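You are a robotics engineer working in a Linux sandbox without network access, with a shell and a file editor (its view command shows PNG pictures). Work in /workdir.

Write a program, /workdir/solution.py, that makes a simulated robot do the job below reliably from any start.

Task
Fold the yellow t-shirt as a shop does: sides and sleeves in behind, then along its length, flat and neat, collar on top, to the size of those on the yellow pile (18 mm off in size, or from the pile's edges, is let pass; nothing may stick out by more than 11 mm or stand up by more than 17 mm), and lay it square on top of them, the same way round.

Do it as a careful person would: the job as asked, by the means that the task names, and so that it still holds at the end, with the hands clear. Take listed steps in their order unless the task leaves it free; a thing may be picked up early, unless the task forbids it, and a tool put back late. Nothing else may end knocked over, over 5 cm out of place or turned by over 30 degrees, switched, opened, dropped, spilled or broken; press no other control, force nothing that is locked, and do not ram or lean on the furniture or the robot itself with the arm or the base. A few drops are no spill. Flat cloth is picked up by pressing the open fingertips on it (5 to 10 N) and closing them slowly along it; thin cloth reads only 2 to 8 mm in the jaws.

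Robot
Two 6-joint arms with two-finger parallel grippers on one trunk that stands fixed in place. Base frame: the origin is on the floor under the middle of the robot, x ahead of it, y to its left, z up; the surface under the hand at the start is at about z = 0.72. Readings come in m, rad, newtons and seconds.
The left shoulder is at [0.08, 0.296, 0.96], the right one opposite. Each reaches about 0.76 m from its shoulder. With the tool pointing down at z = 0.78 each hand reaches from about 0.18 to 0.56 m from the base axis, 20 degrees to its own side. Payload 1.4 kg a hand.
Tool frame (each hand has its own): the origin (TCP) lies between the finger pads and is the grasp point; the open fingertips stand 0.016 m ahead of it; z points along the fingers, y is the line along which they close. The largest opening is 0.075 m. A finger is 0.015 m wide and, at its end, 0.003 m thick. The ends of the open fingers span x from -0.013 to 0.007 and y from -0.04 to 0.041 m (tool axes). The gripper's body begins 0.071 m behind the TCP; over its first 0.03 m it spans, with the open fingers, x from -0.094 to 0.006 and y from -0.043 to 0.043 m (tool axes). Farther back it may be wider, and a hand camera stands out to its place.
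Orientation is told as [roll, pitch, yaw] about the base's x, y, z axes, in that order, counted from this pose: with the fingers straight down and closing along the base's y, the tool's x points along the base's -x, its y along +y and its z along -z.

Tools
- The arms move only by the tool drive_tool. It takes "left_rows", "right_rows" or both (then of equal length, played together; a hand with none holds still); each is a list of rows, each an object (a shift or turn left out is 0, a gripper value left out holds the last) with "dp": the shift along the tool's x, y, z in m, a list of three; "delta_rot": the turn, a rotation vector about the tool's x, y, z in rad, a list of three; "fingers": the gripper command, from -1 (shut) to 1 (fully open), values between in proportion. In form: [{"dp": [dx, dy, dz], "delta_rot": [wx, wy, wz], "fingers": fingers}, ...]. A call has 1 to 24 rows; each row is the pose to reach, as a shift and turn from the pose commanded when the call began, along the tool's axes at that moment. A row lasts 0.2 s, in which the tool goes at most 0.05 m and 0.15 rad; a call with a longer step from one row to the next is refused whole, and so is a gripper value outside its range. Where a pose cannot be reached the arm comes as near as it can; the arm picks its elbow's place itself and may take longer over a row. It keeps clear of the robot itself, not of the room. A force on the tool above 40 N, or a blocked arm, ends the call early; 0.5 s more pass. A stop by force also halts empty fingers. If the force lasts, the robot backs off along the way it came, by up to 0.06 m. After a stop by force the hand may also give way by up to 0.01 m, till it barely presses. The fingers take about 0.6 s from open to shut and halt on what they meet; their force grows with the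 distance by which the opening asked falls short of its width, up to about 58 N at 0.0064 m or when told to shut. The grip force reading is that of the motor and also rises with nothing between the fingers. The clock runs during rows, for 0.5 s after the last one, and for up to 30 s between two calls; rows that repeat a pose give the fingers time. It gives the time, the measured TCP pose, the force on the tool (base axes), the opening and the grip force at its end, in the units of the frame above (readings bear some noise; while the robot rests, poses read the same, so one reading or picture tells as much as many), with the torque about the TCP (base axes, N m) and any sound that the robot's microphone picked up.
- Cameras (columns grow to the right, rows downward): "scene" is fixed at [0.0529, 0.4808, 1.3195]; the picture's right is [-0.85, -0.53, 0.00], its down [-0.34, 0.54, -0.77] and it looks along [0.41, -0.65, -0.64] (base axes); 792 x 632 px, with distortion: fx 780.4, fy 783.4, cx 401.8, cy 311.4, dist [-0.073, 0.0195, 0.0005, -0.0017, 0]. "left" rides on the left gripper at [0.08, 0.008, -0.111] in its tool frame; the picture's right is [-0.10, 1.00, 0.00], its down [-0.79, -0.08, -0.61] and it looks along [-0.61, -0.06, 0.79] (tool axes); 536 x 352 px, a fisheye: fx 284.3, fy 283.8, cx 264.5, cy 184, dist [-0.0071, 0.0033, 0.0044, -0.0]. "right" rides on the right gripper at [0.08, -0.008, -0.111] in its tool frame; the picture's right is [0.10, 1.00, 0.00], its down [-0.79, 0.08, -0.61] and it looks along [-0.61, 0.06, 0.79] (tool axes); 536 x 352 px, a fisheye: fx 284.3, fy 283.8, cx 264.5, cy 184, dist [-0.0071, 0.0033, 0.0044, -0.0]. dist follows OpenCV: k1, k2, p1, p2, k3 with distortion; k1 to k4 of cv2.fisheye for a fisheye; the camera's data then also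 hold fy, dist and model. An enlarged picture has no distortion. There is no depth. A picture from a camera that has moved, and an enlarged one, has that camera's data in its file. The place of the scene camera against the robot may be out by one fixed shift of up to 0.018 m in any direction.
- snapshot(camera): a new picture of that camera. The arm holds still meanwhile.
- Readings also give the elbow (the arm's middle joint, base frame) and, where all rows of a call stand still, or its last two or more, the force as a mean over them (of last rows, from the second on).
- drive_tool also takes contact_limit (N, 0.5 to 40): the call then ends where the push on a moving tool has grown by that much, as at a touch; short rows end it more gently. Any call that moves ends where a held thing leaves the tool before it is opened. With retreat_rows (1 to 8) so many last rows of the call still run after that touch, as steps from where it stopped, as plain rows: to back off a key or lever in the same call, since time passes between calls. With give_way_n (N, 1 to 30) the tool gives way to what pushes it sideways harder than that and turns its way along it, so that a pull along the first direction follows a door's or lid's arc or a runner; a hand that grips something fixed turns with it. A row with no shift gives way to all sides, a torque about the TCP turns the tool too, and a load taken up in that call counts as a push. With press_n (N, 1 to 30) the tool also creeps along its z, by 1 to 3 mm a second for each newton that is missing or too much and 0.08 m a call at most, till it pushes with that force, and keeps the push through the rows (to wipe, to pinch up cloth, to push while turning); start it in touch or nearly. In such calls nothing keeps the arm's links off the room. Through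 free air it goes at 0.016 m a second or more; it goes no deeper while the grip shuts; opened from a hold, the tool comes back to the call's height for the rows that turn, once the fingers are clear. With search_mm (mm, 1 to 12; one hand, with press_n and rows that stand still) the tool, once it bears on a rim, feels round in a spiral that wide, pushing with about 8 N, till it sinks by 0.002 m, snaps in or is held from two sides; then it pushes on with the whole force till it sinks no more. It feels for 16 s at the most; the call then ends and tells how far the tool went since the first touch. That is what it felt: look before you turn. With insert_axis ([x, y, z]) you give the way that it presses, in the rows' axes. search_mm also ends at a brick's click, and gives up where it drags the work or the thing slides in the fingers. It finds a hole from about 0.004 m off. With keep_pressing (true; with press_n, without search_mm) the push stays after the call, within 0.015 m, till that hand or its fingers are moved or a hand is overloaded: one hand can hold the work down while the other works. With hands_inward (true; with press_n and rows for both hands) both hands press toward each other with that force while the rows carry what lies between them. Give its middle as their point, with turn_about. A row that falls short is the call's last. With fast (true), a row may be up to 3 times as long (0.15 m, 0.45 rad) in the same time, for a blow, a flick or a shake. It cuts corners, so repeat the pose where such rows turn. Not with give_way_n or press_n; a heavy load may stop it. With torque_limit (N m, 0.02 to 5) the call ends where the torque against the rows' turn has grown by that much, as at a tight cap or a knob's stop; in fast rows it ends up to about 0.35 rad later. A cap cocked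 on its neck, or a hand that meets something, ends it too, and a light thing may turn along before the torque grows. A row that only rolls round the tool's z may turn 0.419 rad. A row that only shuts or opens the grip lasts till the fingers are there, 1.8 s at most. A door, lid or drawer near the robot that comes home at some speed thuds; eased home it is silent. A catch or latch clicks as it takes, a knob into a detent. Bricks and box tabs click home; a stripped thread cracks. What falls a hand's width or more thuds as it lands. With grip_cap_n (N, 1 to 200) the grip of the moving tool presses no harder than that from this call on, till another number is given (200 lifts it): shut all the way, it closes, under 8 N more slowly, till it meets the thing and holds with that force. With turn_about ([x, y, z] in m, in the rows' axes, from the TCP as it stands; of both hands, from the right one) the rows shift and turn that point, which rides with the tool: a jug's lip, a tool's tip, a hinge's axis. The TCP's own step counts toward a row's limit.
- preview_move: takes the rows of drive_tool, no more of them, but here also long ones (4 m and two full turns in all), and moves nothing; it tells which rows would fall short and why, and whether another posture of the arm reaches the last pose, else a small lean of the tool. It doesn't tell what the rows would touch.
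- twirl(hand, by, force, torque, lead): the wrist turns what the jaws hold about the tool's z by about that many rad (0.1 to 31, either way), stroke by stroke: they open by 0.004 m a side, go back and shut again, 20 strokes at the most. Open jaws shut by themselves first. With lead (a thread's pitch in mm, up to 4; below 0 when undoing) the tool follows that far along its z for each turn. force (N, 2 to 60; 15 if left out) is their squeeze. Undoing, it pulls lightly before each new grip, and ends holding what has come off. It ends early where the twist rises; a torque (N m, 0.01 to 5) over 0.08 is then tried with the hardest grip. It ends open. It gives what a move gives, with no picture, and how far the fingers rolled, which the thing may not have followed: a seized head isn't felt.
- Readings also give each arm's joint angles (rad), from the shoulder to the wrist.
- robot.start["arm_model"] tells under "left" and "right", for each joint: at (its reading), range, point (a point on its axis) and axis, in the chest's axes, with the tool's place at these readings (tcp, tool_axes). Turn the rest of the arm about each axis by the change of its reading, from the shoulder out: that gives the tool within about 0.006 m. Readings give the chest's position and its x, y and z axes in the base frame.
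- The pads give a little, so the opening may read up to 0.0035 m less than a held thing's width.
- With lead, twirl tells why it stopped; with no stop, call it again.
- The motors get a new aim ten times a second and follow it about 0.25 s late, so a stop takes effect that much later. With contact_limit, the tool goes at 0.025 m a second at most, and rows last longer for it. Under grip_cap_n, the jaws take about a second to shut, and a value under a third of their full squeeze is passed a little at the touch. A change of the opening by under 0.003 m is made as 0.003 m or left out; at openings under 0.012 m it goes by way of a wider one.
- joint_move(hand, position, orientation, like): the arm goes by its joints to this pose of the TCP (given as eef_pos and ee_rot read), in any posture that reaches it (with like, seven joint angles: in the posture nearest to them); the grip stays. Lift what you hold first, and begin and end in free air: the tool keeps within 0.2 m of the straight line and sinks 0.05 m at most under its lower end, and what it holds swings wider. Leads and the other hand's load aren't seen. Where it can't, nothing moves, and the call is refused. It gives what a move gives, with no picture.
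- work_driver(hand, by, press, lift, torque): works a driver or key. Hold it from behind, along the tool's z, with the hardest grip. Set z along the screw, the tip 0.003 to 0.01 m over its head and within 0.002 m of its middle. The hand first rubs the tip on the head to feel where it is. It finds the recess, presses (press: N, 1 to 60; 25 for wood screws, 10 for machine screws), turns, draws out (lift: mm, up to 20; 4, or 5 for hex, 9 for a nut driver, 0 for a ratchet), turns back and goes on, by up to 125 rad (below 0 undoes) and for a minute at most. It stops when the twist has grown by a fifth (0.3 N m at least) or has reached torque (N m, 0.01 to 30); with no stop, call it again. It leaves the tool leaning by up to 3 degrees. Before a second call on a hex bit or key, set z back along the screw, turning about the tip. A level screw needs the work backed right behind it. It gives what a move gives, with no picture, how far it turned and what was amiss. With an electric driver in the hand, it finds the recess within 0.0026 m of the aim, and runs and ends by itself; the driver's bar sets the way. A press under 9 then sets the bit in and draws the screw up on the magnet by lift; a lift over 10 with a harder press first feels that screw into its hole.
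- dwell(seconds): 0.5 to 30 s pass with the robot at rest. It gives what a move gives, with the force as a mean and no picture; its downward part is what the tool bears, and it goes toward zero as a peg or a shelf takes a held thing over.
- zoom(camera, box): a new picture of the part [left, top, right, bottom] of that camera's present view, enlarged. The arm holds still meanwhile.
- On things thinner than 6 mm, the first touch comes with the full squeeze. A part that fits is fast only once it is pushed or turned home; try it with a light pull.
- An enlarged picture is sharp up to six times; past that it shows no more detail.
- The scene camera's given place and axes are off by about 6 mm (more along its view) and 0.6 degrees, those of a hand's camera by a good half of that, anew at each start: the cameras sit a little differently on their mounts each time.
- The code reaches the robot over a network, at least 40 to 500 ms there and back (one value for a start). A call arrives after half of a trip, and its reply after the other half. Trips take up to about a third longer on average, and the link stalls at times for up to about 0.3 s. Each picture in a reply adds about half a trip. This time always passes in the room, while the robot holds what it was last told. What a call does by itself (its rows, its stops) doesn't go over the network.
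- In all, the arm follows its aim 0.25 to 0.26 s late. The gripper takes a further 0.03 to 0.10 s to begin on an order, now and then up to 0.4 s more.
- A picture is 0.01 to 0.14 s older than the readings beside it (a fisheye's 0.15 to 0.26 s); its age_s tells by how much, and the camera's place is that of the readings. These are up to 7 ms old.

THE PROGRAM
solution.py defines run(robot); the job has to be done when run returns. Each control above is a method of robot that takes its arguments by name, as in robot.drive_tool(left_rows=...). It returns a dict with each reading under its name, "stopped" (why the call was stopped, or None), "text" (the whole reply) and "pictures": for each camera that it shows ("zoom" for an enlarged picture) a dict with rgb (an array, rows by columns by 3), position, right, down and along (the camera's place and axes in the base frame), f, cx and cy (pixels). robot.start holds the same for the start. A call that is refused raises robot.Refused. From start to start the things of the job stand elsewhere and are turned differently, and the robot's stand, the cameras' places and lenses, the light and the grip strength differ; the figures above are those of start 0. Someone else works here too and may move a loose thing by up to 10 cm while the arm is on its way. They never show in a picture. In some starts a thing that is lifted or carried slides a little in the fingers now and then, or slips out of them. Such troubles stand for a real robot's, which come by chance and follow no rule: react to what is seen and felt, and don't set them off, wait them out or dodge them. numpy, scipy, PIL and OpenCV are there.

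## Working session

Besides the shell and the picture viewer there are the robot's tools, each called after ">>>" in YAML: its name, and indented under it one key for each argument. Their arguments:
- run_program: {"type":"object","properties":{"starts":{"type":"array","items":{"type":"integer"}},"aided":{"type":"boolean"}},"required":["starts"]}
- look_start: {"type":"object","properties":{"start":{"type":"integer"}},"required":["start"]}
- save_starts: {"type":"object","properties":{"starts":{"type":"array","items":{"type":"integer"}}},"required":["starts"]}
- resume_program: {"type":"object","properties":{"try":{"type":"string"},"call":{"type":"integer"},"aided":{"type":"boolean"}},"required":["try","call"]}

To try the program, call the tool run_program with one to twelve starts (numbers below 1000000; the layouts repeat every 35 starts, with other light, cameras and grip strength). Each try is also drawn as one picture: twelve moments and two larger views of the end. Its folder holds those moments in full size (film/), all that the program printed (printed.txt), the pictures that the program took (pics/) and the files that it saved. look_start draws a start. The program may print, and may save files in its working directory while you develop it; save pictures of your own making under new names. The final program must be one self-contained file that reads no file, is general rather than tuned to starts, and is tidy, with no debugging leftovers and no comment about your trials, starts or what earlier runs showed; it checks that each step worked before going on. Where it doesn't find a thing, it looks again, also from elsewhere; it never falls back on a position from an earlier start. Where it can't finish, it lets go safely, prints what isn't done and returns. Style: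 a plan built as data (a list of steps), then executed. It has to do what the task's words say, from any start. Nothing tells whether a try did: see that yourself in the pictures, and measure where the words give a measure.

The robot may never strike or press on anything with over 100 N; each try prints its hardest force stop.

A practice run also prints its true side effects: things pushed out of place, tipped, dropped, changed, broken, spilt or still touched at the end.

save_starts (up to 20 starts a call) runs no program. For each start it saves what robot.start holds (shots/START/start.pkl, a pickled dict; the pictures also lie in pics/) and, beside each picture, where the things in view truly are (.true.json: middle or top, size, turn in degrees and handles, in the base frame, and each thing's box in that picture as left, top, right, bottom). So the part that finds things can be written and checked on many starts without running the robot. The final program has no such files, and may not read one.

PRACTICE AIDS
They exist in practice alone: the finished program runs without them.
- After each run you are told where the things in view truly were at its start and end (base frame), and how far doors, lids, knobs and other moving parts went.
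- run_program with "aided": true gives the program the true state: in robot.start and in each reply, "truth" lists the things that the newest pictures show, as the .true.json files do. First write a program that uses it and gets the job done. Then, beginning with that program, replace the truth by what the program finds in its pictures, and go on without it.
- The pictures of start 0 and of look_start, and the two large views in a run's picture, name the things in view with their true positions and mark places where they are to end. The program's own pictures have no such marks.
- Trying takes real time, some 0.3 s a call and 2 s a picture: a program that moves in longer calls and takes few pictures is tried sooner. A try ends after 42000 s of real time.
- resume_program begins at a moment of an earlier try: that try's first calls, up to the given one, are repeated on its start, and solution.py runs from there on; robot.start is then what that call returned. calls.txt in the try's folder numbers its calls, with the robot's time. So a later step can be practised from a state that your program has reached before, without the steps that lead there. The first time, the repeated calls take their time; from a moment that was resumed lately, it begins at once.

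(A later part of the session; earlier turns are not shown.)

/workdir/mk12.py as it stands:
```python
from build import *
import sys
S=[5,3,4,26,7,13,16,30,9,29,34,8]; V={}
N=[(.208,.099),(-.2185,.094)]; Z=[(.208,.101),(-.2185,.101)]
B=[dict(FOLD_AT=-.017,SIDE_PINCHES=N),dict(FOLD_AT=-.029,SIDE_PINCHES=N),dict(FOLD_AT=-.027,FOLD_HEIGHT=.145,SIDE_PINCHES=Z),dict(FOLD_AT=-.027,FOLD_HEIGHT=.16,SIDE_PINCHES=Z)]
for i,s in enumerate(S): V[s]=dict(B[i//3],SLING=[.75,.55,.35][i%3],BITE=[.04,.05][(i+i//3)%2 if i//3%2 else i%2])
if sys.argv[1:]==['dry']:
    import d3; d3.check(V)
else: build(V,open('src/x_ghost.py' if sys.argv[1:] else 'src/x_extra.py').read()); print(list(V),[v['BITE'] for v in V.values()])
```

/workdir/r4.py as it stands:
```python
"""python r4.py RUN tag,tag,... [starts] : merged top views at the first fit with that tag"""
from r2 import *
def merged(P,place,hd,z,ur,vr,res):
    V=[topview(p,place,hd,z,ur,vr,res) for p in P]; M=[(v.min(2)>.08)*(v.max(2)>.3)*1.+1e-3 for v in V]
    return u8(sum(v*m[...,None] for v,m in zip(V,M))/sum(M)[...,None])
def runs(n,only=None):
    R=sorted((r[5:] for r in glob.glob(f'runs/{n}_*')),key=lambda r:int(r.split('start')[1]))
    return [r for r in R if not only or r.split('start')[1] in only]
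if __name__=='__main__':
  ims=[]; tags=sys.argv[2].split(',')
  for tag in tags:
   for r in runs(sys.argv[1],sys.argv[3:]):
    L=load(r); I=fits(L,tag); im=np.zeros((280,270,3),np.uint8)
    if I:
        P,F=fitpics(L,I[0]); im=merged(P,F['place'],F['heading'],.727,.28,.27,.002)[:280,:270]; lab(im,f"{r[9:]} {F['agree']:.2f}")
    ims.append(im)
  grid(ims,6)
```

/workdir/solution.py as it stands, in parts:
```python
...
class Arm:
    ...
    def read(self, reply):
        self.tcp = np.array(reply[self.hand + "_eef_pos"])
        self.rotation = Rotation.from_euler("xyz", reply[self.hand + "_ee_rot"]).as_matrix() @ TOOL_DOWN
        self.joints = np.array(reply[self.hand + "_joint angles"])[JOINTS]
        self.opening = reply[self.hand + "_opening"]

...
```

```bash
cd /workdir && python mk12.py && python -c "import ast;ast.parse(open('solution.py').read())" && cat src/x_extra.py && cat src/b_vision.py
```

```text
[5, 3, 4, 26, 7, 13, 16, 30, 9, 29, 34, 8] [0.04, 0.05, 0.04, 0.04, 0.05, 0.04, 0.04, 0.05, 0.04, 0.04, 0.05, 0.04]
def EXTRA():
    d0 = Spy.drive_tool
    def drive_tool(s, **a):
        r = d0(s, **a); tag = _LOG[-1]['tag']
        if any(k in tag for k in SCENE_AFTER): s.snapshot('scene'); _LOG[-1]['after'] = tag
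        if any(k in tag for k in HAND_AFTER):
            for h in HANDS: s.snapshot(h); _LOG[-1]['after'] = tag
        return r
    Spy.drive_tool = drive_tool
    i = next(i for i, s in enumerate(PLAN) if s.action is lay_on_pile); c0 = PLAN[i].check
    def side_view(job):
        try: c0(job)
        finally:
            job.hands.robot.snapshot('right'); _LOG[-1]['after'] = 'top'
            job.hands.move({'left': [*job.pile.at(0, .215), .80, job.pile.heading - 90, 45, 0]}, WIDE)
            job.hands.robot.snapshot('left'); _LOG[-1]['after'] = 'side'
            job.hands.move({'left': PARKED})
    PLAN[i] = PLAN[i]._replace(check=side_view)
SCENE_AFTER = ('lay_on_pile/carry', 'push_pile/follow', 'fold_over/carry')
HAND_AFTER = ('lay_on_pile/carry', 'take_by_sides/follow', 'put_down')

# ---------------------------------------------------------------- seeing

BADGE_RADIUS = 0.030
SLACK = 0.007                         # how far cloth usually lies from its ideal outline


class Picture:
    """A hand camera's picture with the table's colour as white, and the arm's posture at the time."""

    def __init__(self, data, arm):
        image = cv2.GaussianBlur(data["rgb"].astype(np.float32), (0, 0), 0.8) + 3
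        few = image[::4, ::4].reshape(-1, 3)
        palest = few.min(1)
        self.image = image / np.median(few[palest >= np.percentile(palest, 90)], 0)
        self.focal, self.middle = np.array([data["f"], data["fy"]]), np.array([data["cx"], data["cy"]])
        self.lens = np.r_[np.array(data["dist"])[3::-1], 1]
        self.axes, self.place = squared_up([data["right"], data["down"], data["along"]]), np.array(data["position"])
        self.arm, self.effect = arm, arm.error_effect(arm.joints, self.place)
        self.error = arm.usual_error

    def camera(self):
        slip = self.effect @ self.error
        return self.place + slip[:3], turned(slip[3:]) @ self.axes

    def pixels(self, points):
        place, axes = self.camera()
        seen = (points - place) @ axes
        aside = np.hypot(seen[..., 0], seen[..., 1]) + 1e-9
        angle = np.arctan2(aside, seen[..., 2])
        return self.middle + self.focal * seen[..., :2] * (angle * np.polyval(self.lens, angle ** 2) / aside)[..., None]

    def rays(self, pixels):
        """Directions in the camera's axes."""
        flat = (pixels - self.middle) / self.focal
        angle = radius = np.linalg.norm(flat, axis=1) + 1e-9
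        for _ in range(3):
            angle = radius / np.polyval(self.lens, angle ** 2)
        return np.c_[flat * (np.sin(angle) / radius)[:, None], np.cos(angle)]

    def colours(self, pixels):
        """At a grid of pixels: yellowness, whether it is yellow cloth, whether it is white."""
        colour = cv2.remap(self.image, pixels.astype(np.float32), None, cv2.INTER_LINEAR)
        red, green, blue = np.moveaxis(colour, -1, 0)
        tint = green - blue
        cloth = (tint > 0.42 * green) & (green > 0.2) & (red < 1.45 * green)
        return tint, cloth, (np.abs(tint) < 0.22 * green) & (green > 0.36)

    def edges(self, points, normals, reach):
        """Where cloth gives way to white along each normal: found or not, the pixel, and metres per pixel."""
        count, steps = 41, np.linspace(-reach, reach, 41)
        pixels = self.pixels(points[:, None] + normals[:, None] * steps[:, None])
        tint, cloth, white = self.colours(pixels)
        pitch = np.linalg.norm(pixels[:, -1] - pixels[:, 0], axis=1) / (count - 1) + 1e-3
        wide = np.clip(np.round(3 / pitch), 1, 9).astype(int)
        narrow, line = np.maximum(wide // 3, 1), np.arange(len(points))

        def at(values, offset):
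            return values[line[:, None], np.clip(np.arange(count) + offset[:, None], 0, count - 1)]

        fall = (at(tint, -narrow) - at(tint, narrow)) * (1 - 0.3 * np.abs(steps) / reach)
        fall *= at(cloth, -wide) & (at(tint, wide) < 0.3 * at(tint, -wide)) & at(white, 2 * wide)
        best = fall.argmax(1)
        found = (fall[line, best] > 0.02) & (best > 0) & (best < count - 1)
        return found, pixels[line, best], (steps[1] - steps[0]) / pitch


class Shape:
    """A thing's outline, with its white badge if that shows, as edge points in its own axes.

    u runs toward the collar and v to the left of that. corners: rows of u, v, z, clockwise. top: the height
    of the upper face. rough: how far the edges' height may be out. Cloth warps as its anchors shift.
    """

    def __init__(self, corners, top, rough, badge=None, anchors=(), keep=None, tall=False):
        self.corners, self.top, self.rough, self.badge, self.tall = np.array(corners, float), top, rough, badge, tall
        self.anchors = np.array(anchors, float).reshape(-1, 2)
        self.blend = RBFInterpolator(self.anchors, np.eye(len(anchors))) if anchors else lambda points: np.zeros((len(points), 0))
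        edge = []
        for a, b in zip(self.corners, np.roll(self.corners, -1, 0)):
            length = np.linalg.norm(b[:2] - a[:2])
            if length > 0.015:
                normal = np.array([a[1] - b[1], b[0] - a[0], 0]) / length
                edge += [(a + (b - a) * k / length, normal, False) for k in np.linspace(0.006, length - 0.006, int(length / 0.012))]
        if badge:
            edge += [(np.r_[badge + BADGE_RADIUS * unit(angle), top], np.r_[-unit(angle), 0], True) for angle in range(0, 360, 18)]
        edge = [e for e in edge if keep is None or keep(e[0])]
        self.points, self.normals, self.on_badge = (np.array(column) for column in zip(*edge))
        self.shares = self.blend(self.points[:, :2])
        self.give = (self.shares[:, :, None] * self.normals[:, None, :2]).reshape(len(edge), self.anchors.size)

    def stencil(self, heading, cell):
        """A top view for matching: positive on cloth, negative on the badge and just outside."""
        half = int((np.linalg.norm(self.corners[:, :2], axis=1).max() + 0.03) / cell)
        axes = np.array([unit(heading), unit(heading + 90)]) / cell
        inside = np.zeros((2 * half + 1, 2 * half + 1), np.float32)
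        cv2.fillPoly(inside, [np.int32(np.round(self.corners[:, :2] @ axes + half))], 1)
        stencil = 2 * inside - cv2.dilate(inside, np.ones((9, 9)))
        if self.badge:
            cv2.circle(stencil, tuple(int(k) for k in np.round(self.badge @ axes + half)), int(BADGE_RADIUS / cell), -2, -1)
        return stencil


class Thing:
    """Where a shape lies: its origin, its heading in degrees, and the shifts of its anchors."""

    def __init__(self, shape, place, heading, warp=None):
        self.shape, self.place, self.heading = shape, np.array(place, float), float(heading)
        self.warp = 0 * shape.anchors if warp is None else warp
        self.edge_count, self.agreement = 0, 0.0

    def at(self, u, v):
        u, v = (u, v) + self.shape.blend([[u, v]])[0] @ self.warp
        return self.place + u * unit(self.heading) + v * unit(self.heading + 90)

    def outline(self):
        axes = turned([0, 0, np.radians(self.heading)]).T
        points = self.shape.points + self.shape.shares @ self.warp @ np.eye(2, 3)
        return points @ axes + np.r_[self.place, 0], self.shape.normals @ axes


def search(pictures, shape, area, headings):
    """The best match of a shape, its origin within an area (x from, x to, y from, y to), in a top view."""
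    cell = 0.006
    stencils = [shape.stencil(heading, cell) for heading in headings]
    margin = len(stencils[0]) // 2 * cell
    x, y = np.meshgrid(np.arange(area[0] - margin, area[1] + margin + cell, cell), np.arange(area[2] - margin, area[3] + margin + cell, cell))
    votes = np.zeros(x.shape, np.float32)
    for picture in pictures:
        _, cloth, white = picture.colours(picture.pixels(np.dstack([x, y, np.full(x.shape, shape.top)])))
        votes += cloth.astype(np.float32) - white
    matches = [cv2.minMaxLoc(cv2.matchTemplate(np.clip(votes, -1, 1), stencil, cv2.TM_CCORR)) for stencil in stencils]
    best = int(np.argmax([match[1] for match in matches]))
    return Thing(shape, np.array([area[0], area[2]]) + cell * np.array(matches[best][3]), headings[best])


def fit(pictures, guess, doubt=0.05, arm_doubt=PLAY, reaches=(0.045, 0.03, 0.018, 0.01, 0.008)):
    """Move a thing's outline onto the edges in the pictures, and refine the arms' errors with it.

    The unknowns are the thing's place, heading and warp, an error for each arm and some play for each picture.
    """
    shape, size = guess.shape, 3 + guess.warp.size
    spread = np.r_[doubt, doubt, doubt * 4, np.full(guess.warp.size, SLACK), np.tile(arm_doubt, 2), np.tile(PLAY, len(pictures))]
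    slots = [(size + 9 * HANDS.index(p.arm.hand) + np.arange(9), size + 18 + 9 * i + np.arange(9)) for i, p in enumerate(pictures)]
    unknown = np.zeros(len(spread))

    def apply():
        for picture, (shared, own) in zip(pictures, slots):
            picture.error = picture.arm.usual_error + unknown[shared] + unknown[own]
        return Thing(shape, guess.place + unknown[:2], guess.heading + np.degrees(unknown[2]), guess.warp + unknown[3:size].reshape(-1, 2))

    def slant(picture, points, normals):
        """How far each edge seems to move inward when it rises by one unit."""
        back = picture.camera()[0] - points
        return (back * normals).sum(1) / back[:, 2]

    def in_sight(picture, points, normals):
        """Grazing views tell nothing, and a tall thing's near sides show its lower layers, not its outline."""
        slants = slant(picture, points, normals)
        steep = np.linalg.norm(picture.camera()[0] - points, axis=1) < 3 * (picture.camera()[0][2] - points[:, 2])
        return steep & (np.abs(slants) * shape.rough < 0.006) & (shape.on_badge | ~((slants > 0.02) & shape.tall))

    thing = apply()
    for reach in reaches:
        points, normals = thing.outline()
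        marks = []
        for picture in pictures:
            found, pixels, grain = picture.edges(points, normals, reach)
            found &= in_sight(picture, points, normals)
            noise = np.sqrt(grain ** 2 + (shape.rough * slant(picture, points, normals)) ** 2 + 0.002 ** 2)
            marks.append((found, picture.rays(pixels[found]), noise[found]))
        for _ in range(2):
            normal_matrix, pull, thing_count = np.diag(spread ** -2.0), unknown * spread ** -2.0, 0
            for picture, (shared, own), (found, rays, noise) in zip(pictures, slots, marks):
                place, axes = picture.camera()
                point, normal, way = points[found], normals[found], rays @ axes.T
                way *= ((point[:, 2] - place[2]) / way[:, 2])[:, None]
                miss = ((place + way - point) * normal).sum(1)
                slide = np.c_[normal[:, :2], -(normal * way).sum(1) / way[:, 2]]
                slope = np.zeros((len(miss), len(unknown)))
                slope[:, :2], slope[:, 3:size] = -normal[:, :2], -shape.give[found]
                slope[:, 2] = -np.cross(place + way - np.r_[thing.place, 0], normal)[:, 2]
                slope[:, shared] = slope[:, own] = np.c_[slide, np.cross(way, slide)] @ picture.effect
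                weight = 1 / noise ** 2 / (1 + (miss / np.maximum(1.5 * noise, reach / 4)) ** 2)
                normal_matrix += (slope.T * weight) @ slope
                pull += (slope.T * weight) @ miss
                thing_count += int((np.abs(miss) < 2 * noise).sum())
            unknown -= np.linalg.solve(normal_matrix, pull)
            thing = apply()
            points, normals = thing.outline()
    wrong = 0
    for picture in pictures:
        _, cloth, white = picture.colours(picture.pixels(points[:, None] + normals[:, None] * np.array([[-0.012], [0.012]])))
        wrong += int(((white[:, 0] | cloth[:, 1]) & in_sight(picture, points, normals) & ~shape.on_badge).sum())
    thing.edge_count, thing.agreement = thing_count, thing_count / max(thing_count + wrong, 1)
    return thing
```

>>> run_program:
  starts: [5,3,4,26,7,13,16,30,9,29,34,8]
  aided: true

```text
start 5: the program ran to its end; ended at 214 s after 147 calls; force stops 0; side effects: none; picture: runs/024_start5/film.png
truly, at the start (base frame, m): yellow t-shirt middle [0.42, -0.006, 0.722], its own corners (two of the hem, then the upper outer ends) [[0.163, 0.18, 0.722], [0.158, -0.185, 0.723], [0.543, -0.282, 0.723], [0.551, 0.266, 0.723]], the middle of its top edge [0.644, -0.01, 0.722], 100% lying open; folded yellow t-shirt middle [0.328, -0.399, 0.772], turned -76.0 degrees; folded yellow t-shirt middle [0.34, -0.393, 0.751], turned -75.0 degrees; folded yellow t-shirt middle [0.333, -0.389, 0.73], turned -78.0 degrees; red tape gun middle [0.364, 0.464, 0.749], turned 10.0 degrees
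truly, at the end (base frame, m): yellow t-shirt middle [0.348, -0.365, 0.795], its own corners (two of the hem, then the upper outer ends) [[0.376, -0.36, 0.798], [0.412, -0.215, 0.727], [0.407, -0.401, 0.79], [0.405, -0.394, 0.794]], the middle of its top edge [0.417, -0.421, 0.797], 22% lying open; folded yellow t-shirt middle [0.323, -0.415, 0.772], turned -97.0 degrees; red tape gun middle [0.364, 0.464, 0.749], turned 10.0 degrees; folded yellow t-shirt middle [0.346, -0.395, 0.751], turned -92.0 degrees; folded yellow t-shirt middle [0.34, -0.392, 0.73], turned -94.0 degrees
Not done: lay the shirt on the pile (the shirt is not to be seen as it should lie).
Not done: push the pile back to its place (the pile is not to be seen as it should lie).

start 3: the program ran to its end; ended at 252 s after 160 calls; force stops 0; side effects: ht pile was pushed out of place; picture: runs/024_start3/film.png
truly, at the start (base frame, m): yellow t-shirt middle [0.506, -0.073, 0.722], its own corners (two of the hem, then the upper outer ends) [[0.275, 0.144, 0.722], [0.223, -0.217, 0.723], [0.593, -0.363, 0.723], [0.67, 0.18, 0.723]], the middle of its top edge [0.728, -0.105, 0.722], 100% lying open; folded yellow t-shirt middle [0.475, -0.548, 0.772], turned -88.0 degrees; folded yellow t-shirt middle [0.488, -0.547, 0.751], turned -87.0 degrees; folded yellow t-shirt middle [0.479, -0.544, 0.73], turned -90.0 degrees; red tape gun middle [0.414, 0.364, 0.749], turned 10.0 degrees
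truly, at the end (base frame, m): yellow t-shirt middle [0.484, -0.708, 0.778], its own corners (two of the hem, then the upper outer ends) [[0.53, -0.613, 0.805], [0.557, -0.722, 0.757], [0.537, -0.683, 0.779], [0.546, -0.694, 0.785]], the middle of its top edge [0.598, -0.67, 0.774], 27% lying open; folded yellow t-shirt middle [0.501, -0.68, 0.759], turned -77.0 degrees; folded yellow t-shirt middle [0.456, -0.519, 0.73], turned -74.0 degrees; folded yellow t-shirt middle [0.51, -0.652, 0.716], turned -75.0 degrees
truly, parts that move: brown carton right wall turns from 90 (shut) to 0 (open) degrees: 2 at the start, 2 to 2 on the way, 2 at the end; brown carton right bottom flap turns from 90 (shut) to 0 (open) degrees: -0 at the start, -0 to -0 on the way, -0 at the end; brown carton right top flap turns from 90 (shut) to 0 (open) degrees: -0 at the start, -0 to -0 on the way, -0 at the end; brown carton back top flap turns from 90 (shut) to 0 (open) degrees: 0 at the start, 0 to 0 on the way, 0 at the end; brown carton back wall turns from 90 (shut) to 0 (open) degrees: 178 at the start, 178 to 178 on the way, 178 at the end; brown carton back bottom flap turns from 90 (shut) to 0 (open) degrees: 0 at the start, 0 to 0 on the way, 0 at the end
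Not done: push the pile back to its place (the pile is not to be seen as it should lie).

start 4: the program ran to its end; ended at 212 s after 140 calls; force stops 0; side effects: none; picture: runs/024_start4/film.png
truly, at the start (base frame, m): yellow t-shirt middle [0.434, 0.064, 0.722], its own corners (two of the hem, then the upper outer ends) [[0.173, 0.245, 0.722], [0.175, -0.12, 0.723], [0.562, -0.21, 0.723], [0.559, 0.339, 0.723]], the middle of its top edge [0.658, 0.065, 0.722], 100% lying open; folded yellow t-shirt middle [0.31, -0.403, 0.772], turned -90.0 degrees; red tape gun middle [0.364, 0.464, 0.749], turned 10.0 degrees; folded yellow t-shirt middle [0.321, -0.404, 0.751], turned -89.0 degrees; folded yellow t-shirt middle [0.313, -0.4, 0.73], turned -92.0 degrees
truly, at the end (base frame, m): yellow t-shirt middle [0.296, -0.436, 0.8], its own corners (two of the hem, then the upper outer ends) [[0.375, -0.392, 0.786], [0.362, -0.499, 0.785], [0.358, -0.453, 0.791], [0.377, -0.459, 0.798]], the middle of its top edge [0.395, -0.468, 0.784], 24% lying open; folded yellow t-shirt middle [0.308, -0.43, 0.772], turned -102.0 degrees; folded yellow t-shirt middle [0.317, -0.443, 0.751], turned -101.0 degrees; folded yellow t-shirt middle [0.317, -0.395, 0.73], turned -102.0 degrees
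truly, parts that move: brown carton right top flap turns from 90 (shut) to 0 (open) degrees: -0 at the start, -0 to -0 on the way, -0 at the end
Not done: push the pile back to its place (the pile is not to be seen as it should lie).

start 26: the program ran to its end; ended at 234 s after 128 calls; force stops 0; side effects: ht pile was pushed out of place; picture: runs/024_start26/film.png
truly, at the start (base frame, m): yellow t-shirt middle [0.481, 0.152, 0.722], its own corners (two of the hem, then the upper outer ends) [[0.219, 0.331, 0.722], [0.224, -0.034, 0.723], [0.612, -0.12, 0.723], [0.604, 0.428, 0.723]], the middle of its top edge [0.705, 0.155, 0.722], 100% lying open; folded yellow t-shirt middle [0.483, -0.343, 0.772], turned -86.0 degrees; folded yellow t-shirt middle [0.496, -0.34, 0.751], turned -85.0 degrees; folded yellow t-shirt middle [0.489, -0.337, 0.73], turned -88.0 degrees; red tape gun middle [0.414, 0.564, 0.749], turned 10.0 degrees
truly, at the end (base frame, m): yellow t-shirt middle [0.432, -0.344, 0.8], its own corners (two of the hem, then the upper outer ends) [[0.456, -0.254, 0.784], [0.47, -0.383, 0.784], [0.476, -0.303, 0.783], [0.503, -0.371, 0.808]], the middle of its top edge [0.54, -0.343, 0.784], 25% lying open; folded yellow t-shirt middle [0.445, -0.341, 0.772], turned -80.0 degrees; folded yellow t-shirt middle [0.458, -0.336, 0.751], turned -79.0 degrees; folded yellow t-shirt middle [0.438, -0.283, 0.73], turned -84.0 degrees; red tape gun middle [0.414, 0.564, 0.749], turned 10.0 degrees
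truly, parts that move: brown carton right top flap turns from 90 (shut) to 0 (open) degrees: -0 at the start, -0 to -0 on the way, -0 at the end

start 7: the program ran to its end; ended at 186 s after 128 calls; force stops 0; side effects: none; picture: runs/024_start7/film.png
truly, at the start (base frame, m): yellow t-shirt middle [0.52, 0.118, 0.722], its own corners (two of the hem, then the upper outer ends) [[0.272, 0.316, 0.722], [0.25, -0.048, 0.723], [0.63, -0.163, 0.722], [0.663, 0.385, 0.723]], the middle of its top edge [0.744, 0.105, 0.722], 100% lying open; folded yellow t-shirt middle [0.405, -0.291, 0.772], turned -96.0 degrees; folded yellow t-shirt middle [0.414, -0.297, 0.751], turned -95.0 degrees; folded yellow t-shirt middle [0.408, -0.293, 0.73], turned -98.0 degrees; red tape gun middle [0.414, 0.564, 0.749], turned 10.0 degrees
truly, at the end (base frame, m): yellow t-shirt middle [0.386, -0.299, 0.801], its own corners (two of the hem, then the upper outer ends) [[0.456, -0.237, 0.786], [0.439, -0.326, 0.785], [0.441, -0.282, 0.785], [0.464, -0.316, 0.811]], the middle of its top edge [0.504, -0.312, 0.787], 24% lying open; folded yellow t-shirt middle [0.391, -0.286, 0.772], turned -97.0 degrees; folded yellow t-shirt middle [0.4, -0.295, 0.751], turned -96.0 degrees; folded yellow t-shirt middle [0.395, -0.291, 0.73], turned -99.0 degrees; red tape gun middle [0.414, 0.564, 0.749], turned 10.0 degrees

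start 13: the program ran to its end; ended at 237 s after 164 calls; force stops 0; side effects: none; picture: runs/024_start13/film.png
truly, at the start (base frame, m): yellow t-shirt middle [0.471, -0.071, 0.722], its own corners (two of the hem, then the upper outer ends) [[0.222, 0.126, 0.722], [0.202, -0.239, 0.723], [0.583, -0.352, 0.723], [0.612, 0.196, 0.723]], the middle of its top edge [0.695, -0.083, 0.722], 100% lying open; folded yellow t-shirt middle [0.343, -0.514, 0.772], turned -76.0 degrees; folded yellow t-shirt middle [0.355, -0.508, 0.751], turned -75.0 degrees; folded yellow t-shirt middle [0.348, -0.504, 0.73], turned -77.0 degrees; red tape gun middle [0.364, 0.364, 0.749], turned 10.0 degrees
truly, at the end (base frame, m): yellow t-shirt middle [0.387, -0.433, 0.782], its own corners (two of the hem, then the upper outer ends) [[0.39, -0.251, 0.731], [0.474, -0.313, 0.723], [0.456, -0.49, 0.792], [0.443, -0.481, 0.792]], the middle of its top edge [0.458, -0.499, 0.797], 27% lying open; red tape gun middle [0.364, 0.364, 0.749], turned 10.0 degrees; folded yellow t-shirt middle [0.369, -0.501, 0.772], turned -80.0 degrees; folded yellow t-shirt middle [0.367, -0.499, 0.751], turned -80.0 degrees; folded yellow t-shirt middle [0.36, -0.495, 0.73], turned -83.0 degrees; brown carton right wall middle [0.34, 0.595, 0.724], turned to 2.0 degrees (shut 90.0, open 0.0); brown carton right bottom flap middle [0.258, 0.595, 0.724], turned to -0.0 degrees (shut 90.0, open 0.0)
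truly, parts that move: brown carton right bottom flap turns from 90 (shut) to 0 (open) degrees: -0 at the start, -0 to -0 on the way, -0 at the end; brown carton right wall turns from 90 (shut) to 0 (open) degrees: 2 at the start, 2 to 2 on the way, 2 at the end; brown carton right top flap turns from 90 (shut) to 0 (open) degrees: -0 at the start, -0 to -0 on the way, -0 at the end; brown carton back wall turns from 90 (shut) to 0 (open) degrees: 178 at the start, 178 to 178 on the way, 178 at the end; brown carton back bottom flap turns from 90 (shut) to 0 (open) degrees: 0 at the start, 0 to 0 on the way, 0 at the end; brown carton back top flap turns from 90 (shut) to 0 (open) degrees: 0 at the start, 0 to 0 on the way, 0 at the end
Not done: lay the shirt on the pile (the shirt is not to be seen as it should lie).
Not done: push the pile back to its place (the pile is not to be seen as it should lie).

start 16: the program ran to its end; ended at 255 s after 176 calls; force stops 0; side effects: ht tee is still touched; picture: runs/024_start16/film.png
truly, at the start (base frame, m): yellow t-shirt middle [0.458, 0.095, 0.722], its own corners (two of the hem, then the upper outer ends) [[0.199, 0.278, 0.722], [0.198, -0.087, 0.723], [0.584, -0.18, 0.722], [0.585, 0.369, 0.723]], the middle of its top edge [0.682, 0.095, 0.722], 100% lying open; folded yellow t-shirt middle [0.355, -0.312, 0.772], turned -74.0 degrees; folded yellow t-shirt middle [0.367, -0.307, 0.751], turned -73.0 degrees; folded yellow t-shirt middle [0.36, -0.302, 0.73], turned -75.0 degrees; red tape gun middle [0.364, 0.564, 0.749], turned 10.0 degrees
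truly, at the end (base frame, m): yellow t-shirt middle [0.347, -0.251, 0.777], its own corners (two of the hem, then the upper outer ends) [[0.332, -0.165, 0.721], [0.396, -0.181, 0.79], [0.422, -0.269, 0.785], [0.41, -0.214, 0.773]], the middle of its top edge [0.459, -0.291, 0.784], 25% lying open; folded yellow t-shirt middle [0.354, -0.345, 0.772], turned -73.0 degrees; folded yellow t-shirt middle [0.366, -0.342, 0.751], turned -72.0 degrees; folded yellow t-shirt middle [0.359, -0.337, 0.73], turned -75.0 degrees; red tape gun middle [0.364, 0.564, 0.749], turned 10.0 degrees
Not done: lay the shirt on the pile (the pile is not to be seen as it should lie).
Not done: push the pile back to its place (the right hand does not get where it should).

start 30: the program ran to its end; ended at 256 s after 158 calls; force stops 1, the hardest at 40 N; side effects: none; picture: runs/024_start30/film.png
truly, at the start (base frame, m): yellow t-shirt middle [0.475, -0.042, 0.722], its own corners (two of the hem, then the upper outer ends) [[0.227, 0.157, 0.722], [0.204, -0.207, 0.723], [0.584, -0.324, 0.723], [0.619, 0.224, 0.723]], the middle of its top edge [0.699, -0.056, 0.722], 100% lying open; folded yellow t-shirt middle [0.396, -0.445, 0.772], turned -106.0 degrees; folded yellow t-shirt middle [0.404, -0.456, 0.751], turned -105.0 degrees; folded yellow t-shirt middle [0.4, -0.447, 0.73], turned -107.0 degrees
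truly, at the end (base frame, m): yellow t-shirt middle [0.344, -0.38, 0.782], its own corners (two of the hem, then the upper outer ends) [[0.322, -0.242, 0.722], [0.331, -0.302, 0.722], [0.399, -0.441, 0.789], [0.38, -0.35, 0.77]], the middle of its top edge [0.444, -0.472, 0.784], 25% lying open; folded yellow t-shirt middle [0.35, -0.453, 0.772], turned -93.0 degrees; folded yellow t-shirt middle [0.36, -0.457, 0.751], turned -92.0 degrees; folded yellow t-shirt middle [0.355, -0.455, 0.73], turned -95.0 degrees; red tape gun middle [0.414, 0.414, 0.749], turned 10.0 degrees
truly, parts that move: brown carton right top flap turns from 90 (shut) to 0 (open) degrees: -0 at the start, -0 to -0 on the way, -0 at the end; brown carton right wall turns from 90 (shut) to 0 (open) degrees: 2 at the start, 2 to 2 on the way, 2 at the end; brown carton right bottom flap turns from 90 (shut) to 0 (open) degrees: -0 at the start, -0 to -0 on the way, -0 at the end; brown carton back wall turns from 90 (shut) to 0 (open) degrees: 178 at the start, 178 to 178 on the way, 178 at the end
Not done: push the pile back to its place (the right hand does not get where it should).

start 9: the program ran to its end; ended at 202 s after 140 calls; force stops 0; side effects: ht pile was pushed out of place; picture: runs/024_start9/film.png
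truly, at the start (base frame, m): yellow t-shirt middle [0.504, 0.095, 0.722], its own corners (two of the hem, then the upper outer ends) [[0.235, 0.264, 0.722], [0.255, -0.101, 0.723], [0.645, -0.172, 0.722], [0.616, 0.376, 0.722]], the middle of its top edge [0.728, 0.108, 0.722], 100% lying open; red tape gun middle [0.414, 0.514, 0.749], turned 10.0 degrees
truly, at the end (base frame, m): yellow t-shirt middle [0.38, -0.361, 0.799], its own corners (two of the hem, then the upper outer ends) [[0.413, -0.269, 0.737], [0.435, -0.403, 0.784], [0.419, -0.313, 0.787], [0.43, -0.378, 0.796]], the middle of its top edge [0.487, -0.362, 0.784], 24% lying open; folded yellow t-shirt middle [0.397, -0.379, 0.772], turned -84.0 degrees; red tape gun middle [0.414, 0.514, 0.749], turned 10.0 degrees; folded yellow t-shirt middle [0.411, -0.374, 0.751], turned -82.0 degrees; folded yellow t-shirt middle [0.405, -0.371, 0.73], turned -85.0 degrees
truly, parts that move: brown carton right top flap turns from 90 (shut) to 0 (open) degrees: -0 at the start, -0 to -0 on the way, -0 at the end
Not done: lay the shirt on the pile (the pile is not to be seen as it should lie).
Not done: push the pile back to its place (the pile is not to be seen as it should lie).

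start 29: the program ran to its end; ended at 213 s after 146 calls; force stops 0; side effects: none; picture: runs/024_start29/film.png
truly, at the start (base frame, m): yellow t-shirt middle [0.428, 0.082, 0.722], its own corners (two of the hem, then the upper outer ends) [[0.158, 0.249, 0.722], [0.18, -0.115, 0.723], [0.571, -0.184, 0.723], [0.538, 0.364, 0.723]], the middle of its top edge [0.652, 0.096, 0.722], 100% lying open; red tape gun middle [0.364, 0.514, 0.749], turned 10.0 degrees
truly, at the end (base frame, m): yellow t-shirt middle [0.41, -0.336, 0.773], its own corners (two of the hem, then the upper outer ends) [[0.293, -0.205, 0.722], [0.352, -0.26, 0.722], [0.477, -0.379, 0.784], [0.43, -0.294, 0.733]], the middle of its top edge [0.548, -0.363, 0.784], 29% lying open; folded yellow t-shirt middle [0.466, -0.398, 0.772], turned -65.0 degrees; folded yellow t-shirt middle [0.464, -0.403, 0.751], turned -65.0 degrees; folded yellow t-shirt middle [0.456, -0.399, 0.73], turned -68.0 degrees; red tape gun middle [0.364, 0.514, 0.749], turned 10.0 degrees

start 34: the program ran to its end; ended at 204 s after 136 calls; force stops 0; side effects: none; picture: runs/024_start34/film.png
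truly, at the start (base frame, m): yellow t-shirt middle [0.439, 0.097, 0.722], its own corners (two of the hem, then the upper outer ends) [[0.173, 0.27, 0.722], [0.187, -0.095, 0.723], [0.576, -0.172, 0.723], [0.555, 0.376, 0.723]], the middle of its top edge [0.663, 0.106, 0.722], 100% lying open; folded yellow t-shirt middle [0.316, -0.333, 0.772], turned -96.0 degrees; red tape gun middle [0.364, 0.514, 0.749], turned 10.0 degrees; folded yellow t-shirt middle [0.324, -0.34, 0.751], turned -95.0 degrees; folded yellow t-shirt middle [0.319, -0.336, 0.73], turned -98.0 degrees
truly, at the end (base frame, m): yellow t-shirt middle [0.286, -0.272, 0.783], its own corners (two of the hem, then the upper outer ends) [[0.342, -0.118, 0.723], [0.348, -0.186, 0.722], [0.32, -0.338, 0.787], [0.292, -0.269, 0.787]], the middle of its top edge [0.369, -0.344, 0.784], 27% lying open; folded yellow t-shirt middle [0.293, -0.339, 0.772], turned -106.0 degrees; folded yellow t-shirt middle [0.301, -0.349, 0.751], turned -105.0 degrees; folded yellow t-shirt middle [0.297, -0.339, 0.73], turned -107.0 degrees; red tape gun middle [0.364, 0.514, 0.749], turned 10.0 degrees
truly, parts that move: brown carton right top flap turns from 90 (shut) to 0 (open) degrees: -0 at the start, -0 to -0 on the way, -0 at the end
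Not done: lay the shirt on the pile (the pile is not to be seen as it should lie).

start 8: the program ran to its end; ended at 192 s after 136 calls; force stops 0; side effects: none; picture: runs/024_start8/film.png
truly, at the start (base frame, m): yellow t-shirt middle [0.539, 0.093, 0.722], its own corners (two of the hem, then the upper outer ends) [[0.281, 0.278, 0.722], [0.277, -0.087, 0.723], [0.663, -0.183, 0.723], [0.669, 0.366, 0.723]], the middle of its top edge [0.763, 0.09, 0.722], 100% lying open; folded yellow t-shirt middle [0.352, -0.369, 0.772], turned -87.0 degrees; folded yellow t-shirt middle [0.365, -0.366, 0.751], turned -86.0 degrees; folded yellow t-shirt middle [0.358, -0.363, 0.73], turned -88.0 degrees; red tape gun middle [0.414, 0.514, 0.749], turned 10.0 degrees
truly, at the end (base frame, m): yellow t-shirt middle [0.331, -0.331, 0.785], its own corners (two of the hem, then the upper outer ends) [[0.294, -0.235, 0.721], [0.368, -0.26, 0.721], [0.38, -0.349, 0.788], [0.348, -0.297, 0.792]], the middle of its top edge [0.432, -0.373, 0.784], 25% lying open; folded yellow t-shirt middle [0.344, -0.376, 0.772], turned -87.0 degrees; folded yellow t-shirt middle [0.357, -0.373, 0.751], turned -85.0 degrees; folded yellow t-shirt middle [0.351, -0.371, 0.73], turned -88.0 degrees; red tape gun middle [0.414, 0.514, 0.749], turned 10.0 degrees
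truly, parts that move: brown carton right top flap turns from 90 (shut) to 0 (open) degrees: -0 at the start, -0 to -0 on the way, -0 at the end
Not done: lay the shirt on the pile (the pile is not to be seen as it should lie).
```

```bash
cd /workdir && cat r7.py r9.py && python r7.py 024
```

```text
"""python r7.py RUN : numbers and top views of the packet as laid"""
from r4 import *
ims=[]
for r in runs(sys.argv[1],sys.argv[2:]):
    L=load(r); v=eval(open(f'runs/{r}/log.txt').readline()[4:]); T=truths(r)
    P=[d for d in L if d['tag'].endswith('take_by_sides/follow')]
    print(r[9:],{k[-5:]:x for k,x in v.items() if k not in('FOLD_TILTS','SIDE_PINCHES','STRIP_PLACE')},'jaws',[(round(d['left_opening']*1e3,1),round(d['right_opening']*1e3,1)) for d in P],[l.strip()[8:60] for l in open(f'runs/{r}/log.txt') if l.startswith('TROUBLE')][:3])
    for k,t,pl in T:
        if t and k in('turn_strip','fold_in_half'):
            nk=np.array(t['neck'][:2]); c=np.array(t['centre'][:2]); h=bearing(nk-c) if k=='turn_strip' else h; o=nk-unit(h)*(.2435 if k=='turn_strip' else .12)
            print('   ',k[-5:],f(order(loc(t['corners'],o,h))),'own',f(loc(t['own_corners'],o,h)),t['top_z'])
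        if t and pl and k=='lay_on_pile':
            o,h=np.array(pl[-1][0][:2]),pl[-1][1]
            print('    laid ',f(order(loc(t['corners'],o,h))),'own',f(loc(t['own_corners']+[t['neck']],o,h),.782),t['top_z'],t['lies_open'],'pile',[int(x*1e3) for x in loc([p[0] for p in pl],o,h)[:2,0]],round(h))
            I=fits(L,'shirt_is_on_pile')
            if I:
                P,F=fitpics(L,I[0]); im=u8(topview(P[0],o,h,.795,.168,.168,.0012))[:280,:280]; cv2.rectangle(im,(140-89,140-102),(140+89,140+102),(0,0,255),1); ims.append(lab(im,f"{r[9:]} {t['top_z']}"))
grid(ims,6)
"""python r9.py RUN start substring cam scale cols : extra snapshots after calls with that tag"""
from r4 import *
ims=[]; sc=float(sys.argv[5])
for r in runs(sys.argv[1],sys.argv[2].split(',')):
    L=load(r)
    for i,d in enumerate(L):
        if any(s in d.get('after','')+d.get('mark','') for s in sys.argv[3].split(',')):
            for cam,p in d['pictures'].items():
                if cam in sys.argv[4].split(',') and d['tag'].startswith('snap'):
                    im=np.ascontiguousarray(p['rgb']); im=cv2.resize(im,(int(536*sc),int(352*sc)) if cam!='scene' else (int(536*sc),int(352*sc)),interpolation=cv2.INTER_AREA) if cam!='scene' else cv2.resize(im[-450:,:686],(int(536*sc),int(352*sc)),interpolation=cv2.INTER_AREA)
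                    ims.append(lab(im,f"{r[9:]} {i} {cam[0]} {(d.get('after') or d.get('mark'))[-16:]}"))
grid(ims,int(sys.argv[6]))
3 {'LD_AT': -0.017, 'SLING': 0.55, 'BITE': 0.05} jaws [(7.9, 8.5), (7.9, 8.5), (7.9, 8.5)] ['the pile is not to be seen as it should lie']
    strip (-229  -94) ( 241  -91) ( 231  102) (-229   94) own (-230   26) (-227  -15) ( 144   24) ( 149  -52) 0.741
    _half (-113 -103) ( 110 -114) (  89  129) (-120   89) own (  73   85) (  46  -37) (  52   -7) (  62  -16) 0.758
    laid  ( -78 -129) (  97 -111) (  44  115) (-135   59) own (  44   72  12) (  45  -51   1) (  34   -4  11) (  41  -13  20) (  94   -7   2) 0.83 0.26 pile [3, 12] 0
4 {'LD_AT': -0.017, 'SLING': 0.35, 'BITE': 0.04} jaws [(6.1, 6.8), (6.1, 6.8), (6.1, 6.8)] ['the pile is not to be seen as it should lie']
    strip (-231  -80) ( 235 -103) ( 236   92) (-225  103) own (-231   28) (-226   -1) ( 150   43) ( 154  -70) 0.74
    _half (-123  -82) ( 107 -105) ( 108  123) (-121   99) own (  72   44) (  45  -62) (  46   -9) (  71  -15) 0.755
    laid  ( -94 -108) (  87  -95) (  86   96) (-106   84) own (  57   50   4) (  66  -56   4) (  52  -11   9) (  73  -14  16) (  91  -19   2) 0.833 0.23 pile [3, 11] 1
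5 {'LD_AT': -0.017, 'SLING': 0.75, 'BITE': 0.04} jaws [(6.5, 4.3), (6.5, 4.3), (6.5, 4.3)] ['the left hand does not get where it should', 'the shirt is not to be seen as it should lie', 'the shirt is not to be seen as it should lie']
    strip (-231  -90) ( 244  -85) ( 231   92) (-227   90) own (-231   13) (-227    0) ( 142   61) ( 159  -62) 0.742
    _half (-120  -69) ( 113  -85) ( 108  138) (-121  108) own (  58   60) (  51    0) (  49   58) (  81    8) 0.758
7 {'LD_AT': -0.029, 'SLING': 0.55, 'BITE': 0.05} jaws [(8.1, 10.4), (8.1, 10.4), (8.1, 10.4)] []
    strip (-235  -90) ( 239  -93) ( 235   93) (-230   94) own (-233   19) (-233  -13) ( 139   60) ( 152  -65) 0.74
    _half (-129  -94) ( 112 -113) (  96  127) (-127   92) own (  32   85) (  32  -33) (  32   25) (  62  -16) 0.76
    laid  ( -67 -126) ( 102 -111) ( 102   79) (-119   47) own (  58   57   4) (  51  -34   3) (  47   10   3) (  74  -20  29) ( 115  -11   5) 0.84 0.23 pile [3, 9] -4
8 {'LD_AT': -0.027, 'EIGHT': 0.16, 'SLING': 0.35, 'BITE': 0.04} jaws [(3.2, 4.2), (3.2, 4.2), (3.2, 4.2)] ['the pile is not to be seen as it should lie']
    strip (-234 -107) ( 245  -85) ( 229  100) (-231   89) own (-233   32) (-235  -29) ( 127   51) ( 153  -51) 0.742
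    _half (-118  -82) ( 112  -92) ( 101  119) (-126  110) own ( -37   67) ( -30   -8) (   7   56) (  34  -25) 0.762
    laid  ( -23 -100) ( 104  -80) ( 102  127) ( -76  216) own ( -42  168 -61) (  27  134 -61) (  37   23   6) (   8   77   9) (  87   -2   2) 0.839 0.27 pile [7, 13] 3
9 {'LD_AT': -0.027, 'EIGHT': 0.145, 'SLING': 0.35, 'BITE': 0.04} jaws [(5.0, 7.7), (5.0, 7.7), (5.0, 7.7)] ['the pile is not to be seen as it should lie', 'the pile is not to be seen as it should lie']
    strip (-237  -90) ( 233 -104) ( 235  101) (-227  105) own (-234   46) (-233  -21) ( 150   45) ( 149  -57) 0.74
    _half (-142  -79) ( 104 -103) ( 119  101) (-124  117) own ( -42   38) ( -20  -28) (  26   50) (  23  -45) 0.76
    laid  ( -67  -91) (  87  -80) (  86  110) ( -87  110) own (  24  106 -45) (  34  -29   2) (  28   62   6) (  31   -1  14) (  90    6   2) 0.84 0.24 pile [3, 12] 0
13 {'LD_AT': -0.029, 'SLING': 0.35, 'BITE': 0.04} jaws [(4.8, 4.3), (4.8, 4.3), (4.8, 4.3)] ['the left hand does not get where it should', 'the shirt is not to be seen as it should lie', 'the shirt is not to be seen as it should lie']
    strip (-225 -100) ( 244  -81) ( 230   99) (-228   81) own (-226    6) (-229  -20) ( 142   49) ( 158  -53) 0.743
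    _half (-164  -89) ( 111 -102) ( 109  100) (-160   90) own (  -5   24) (  -6  -31) (  12   44) (  34  -36) 0.756
16 {'LD_AT': -0.027, 'EIGHT': 0.145, 'SLING': 0.75, 'BITE': 0.04} jaws [(14.1, 14.7), (14.1, 14.7), (14.1, 14.7), (3.9, 0.0), (3.9, 0.0), (3.9, 0.0), (4.8, 4.8), (4.8, 4.8), (4.8, 4.8)] ['a move was stopped: stopped in row 6 (left hand): th', 'the right hand does not hold the cloth', 'the pile is not to be seen as it should lie']
    strip (-232 -112) ( 242  -84) ( 225  107) (-231   79) own (-230   13) (-238  -46) ( 127   68) ( 155  -48) 0.741
    _half (-144 -100) ( 120  -84) ( 100  107) (-142   79) own ( -57   16) ( -43  -57) (   4   69) (  32  -51) 0.763
    laid  ( -16  -45) ( 125  -40) (  85  175) ( -54  200) own (  12  161 -61) (  87  164 -61) (  85   52   4) (  92  110 -10) ( 113   18   4) 0.839 0.23 pile [7, 12] 17
26 {'LD_AT': -0.029, 'SLING': 0.75, 'BITE': 0.04} jaws [(4.4, 6.1), (4.4, 6.1), (4.4, 6.1)] []
    strip (-229 -100) ( 247  -83) ( 228  101) (-228   77) own (-229    6) (-230  -12) ( 135   76) ( 161  -59) 0.741
    _half (-120 -104) ( 122 -101) (  99  110) (-137   72) own ( -11   39) ( -14  -27) (  26   40) (  50  -48) 0.76
    laid  ( -86 -114) (  99  -79) (  89  102) (-136   55) own (  25   84   2) (  17  -46   2) (  37   32   1) (  52  -39  26) (  93  -18   2) 0.835 0.25 pile [7, 13] 4
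29 {'LD_AT': -0.027, 'EIGHT': 0.16, 'SLING': 0.75, 'BITE': 0.04} jaws [(5.5, 3.7), (5.5, 3.7), (5.5, 3.7)] []
    strip (-235 -103) ( 233 -102) ( 236   99) (-225  103) own (-230   37) (-235  -37) ( 147   50) ( 153  -56) 0.74
    _half (-116 -103) ( 112 -103) ( 111  101) (-119   95) own (  -7   33) ( -49  -28) (  13   38) (  30  -50) 0.776
    laid  ( -12  -88) (  97  -62) ( -42  256) (-109  224) own ( -35  250 -60) ( -19  166 -61) (  17   13   2) (  23  111 -34) (  87   -2   2) 0.836 0.27 pile [5, 13] 2
30 {'LD_AT': -0.027, 'EIGHT': 0.145, 'SLING': 0.55, 'BITE': 0.05} jaws [(13.9, 14.3), (13.9, 14.3), (13.9, 14.3), (5.3, 4.0), (5.3, 4.0), (5.3, 4.0)] ['a move was stopped: stopped in row 6 (left hand): th', 'the right hand does not get where it should']
    strip (-236  -92) ( 230 -113) ( 232  105) (-225  111) own (-228   37) (-231  -30) ( 146   31) ( 151  -44) 0.739
    _half (-158 -119) ( 115 -114) ( 100  106) (-141   84) own ( -54   -4) ( -48  -66) (  19   20) (  29  -50) 0.757
    laid  (  -9  -77) (  97  -95) ( -30  257) (-110  257) own ( -51  213 -61) ( -21  163 -61) (  48   14   7) (  25  104 -12) (  94  -14   2) 0.842 0.25 pile [4, 9] -7
34 {'LD_AT': -0.027, 'EIGHT': 0.16, 'SLING': 0.55, 'BITE': 0.05} jaws [(5.6, 4.0), (5.6, 4.0), (5.6, 4.0)] ['the pile is not to be seen as it should lie']
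    strip (-237  -79) ( 224 -122) ( 237   89) (-224  119) own (-233   52) (-226  -12) ( 164   18) ( 142  -25) 0.742
    _half (-138 -102) ( 102 -123) ( 115   92) (-120  103) own ( -16   23) ( -30  -35) (  21    5) (  10  -34) 0.761
    laid  ( -29  -87) (  82  -76) ( -29  236) (-104  242) own ( -36  216 -61) (   5  174 -61) (  25    7   4) ( -21   65   5) (  74   16   2) 0.838 0.28 pile [3, 9] -7
```

View /workdir/v/m.jpg

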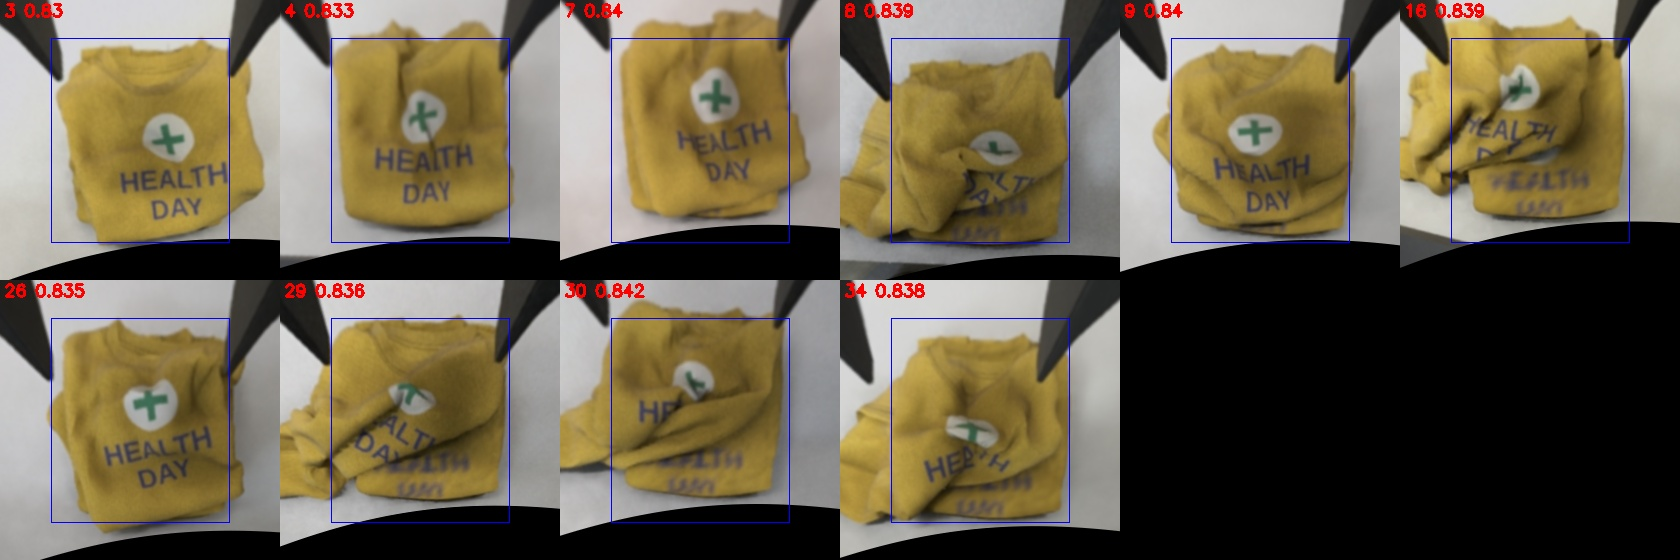

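```bash
cd /workdir && python r9.py 024 3,4,26,9 lay_on_pile scene 0.62 5
```

```text
(no output)
```

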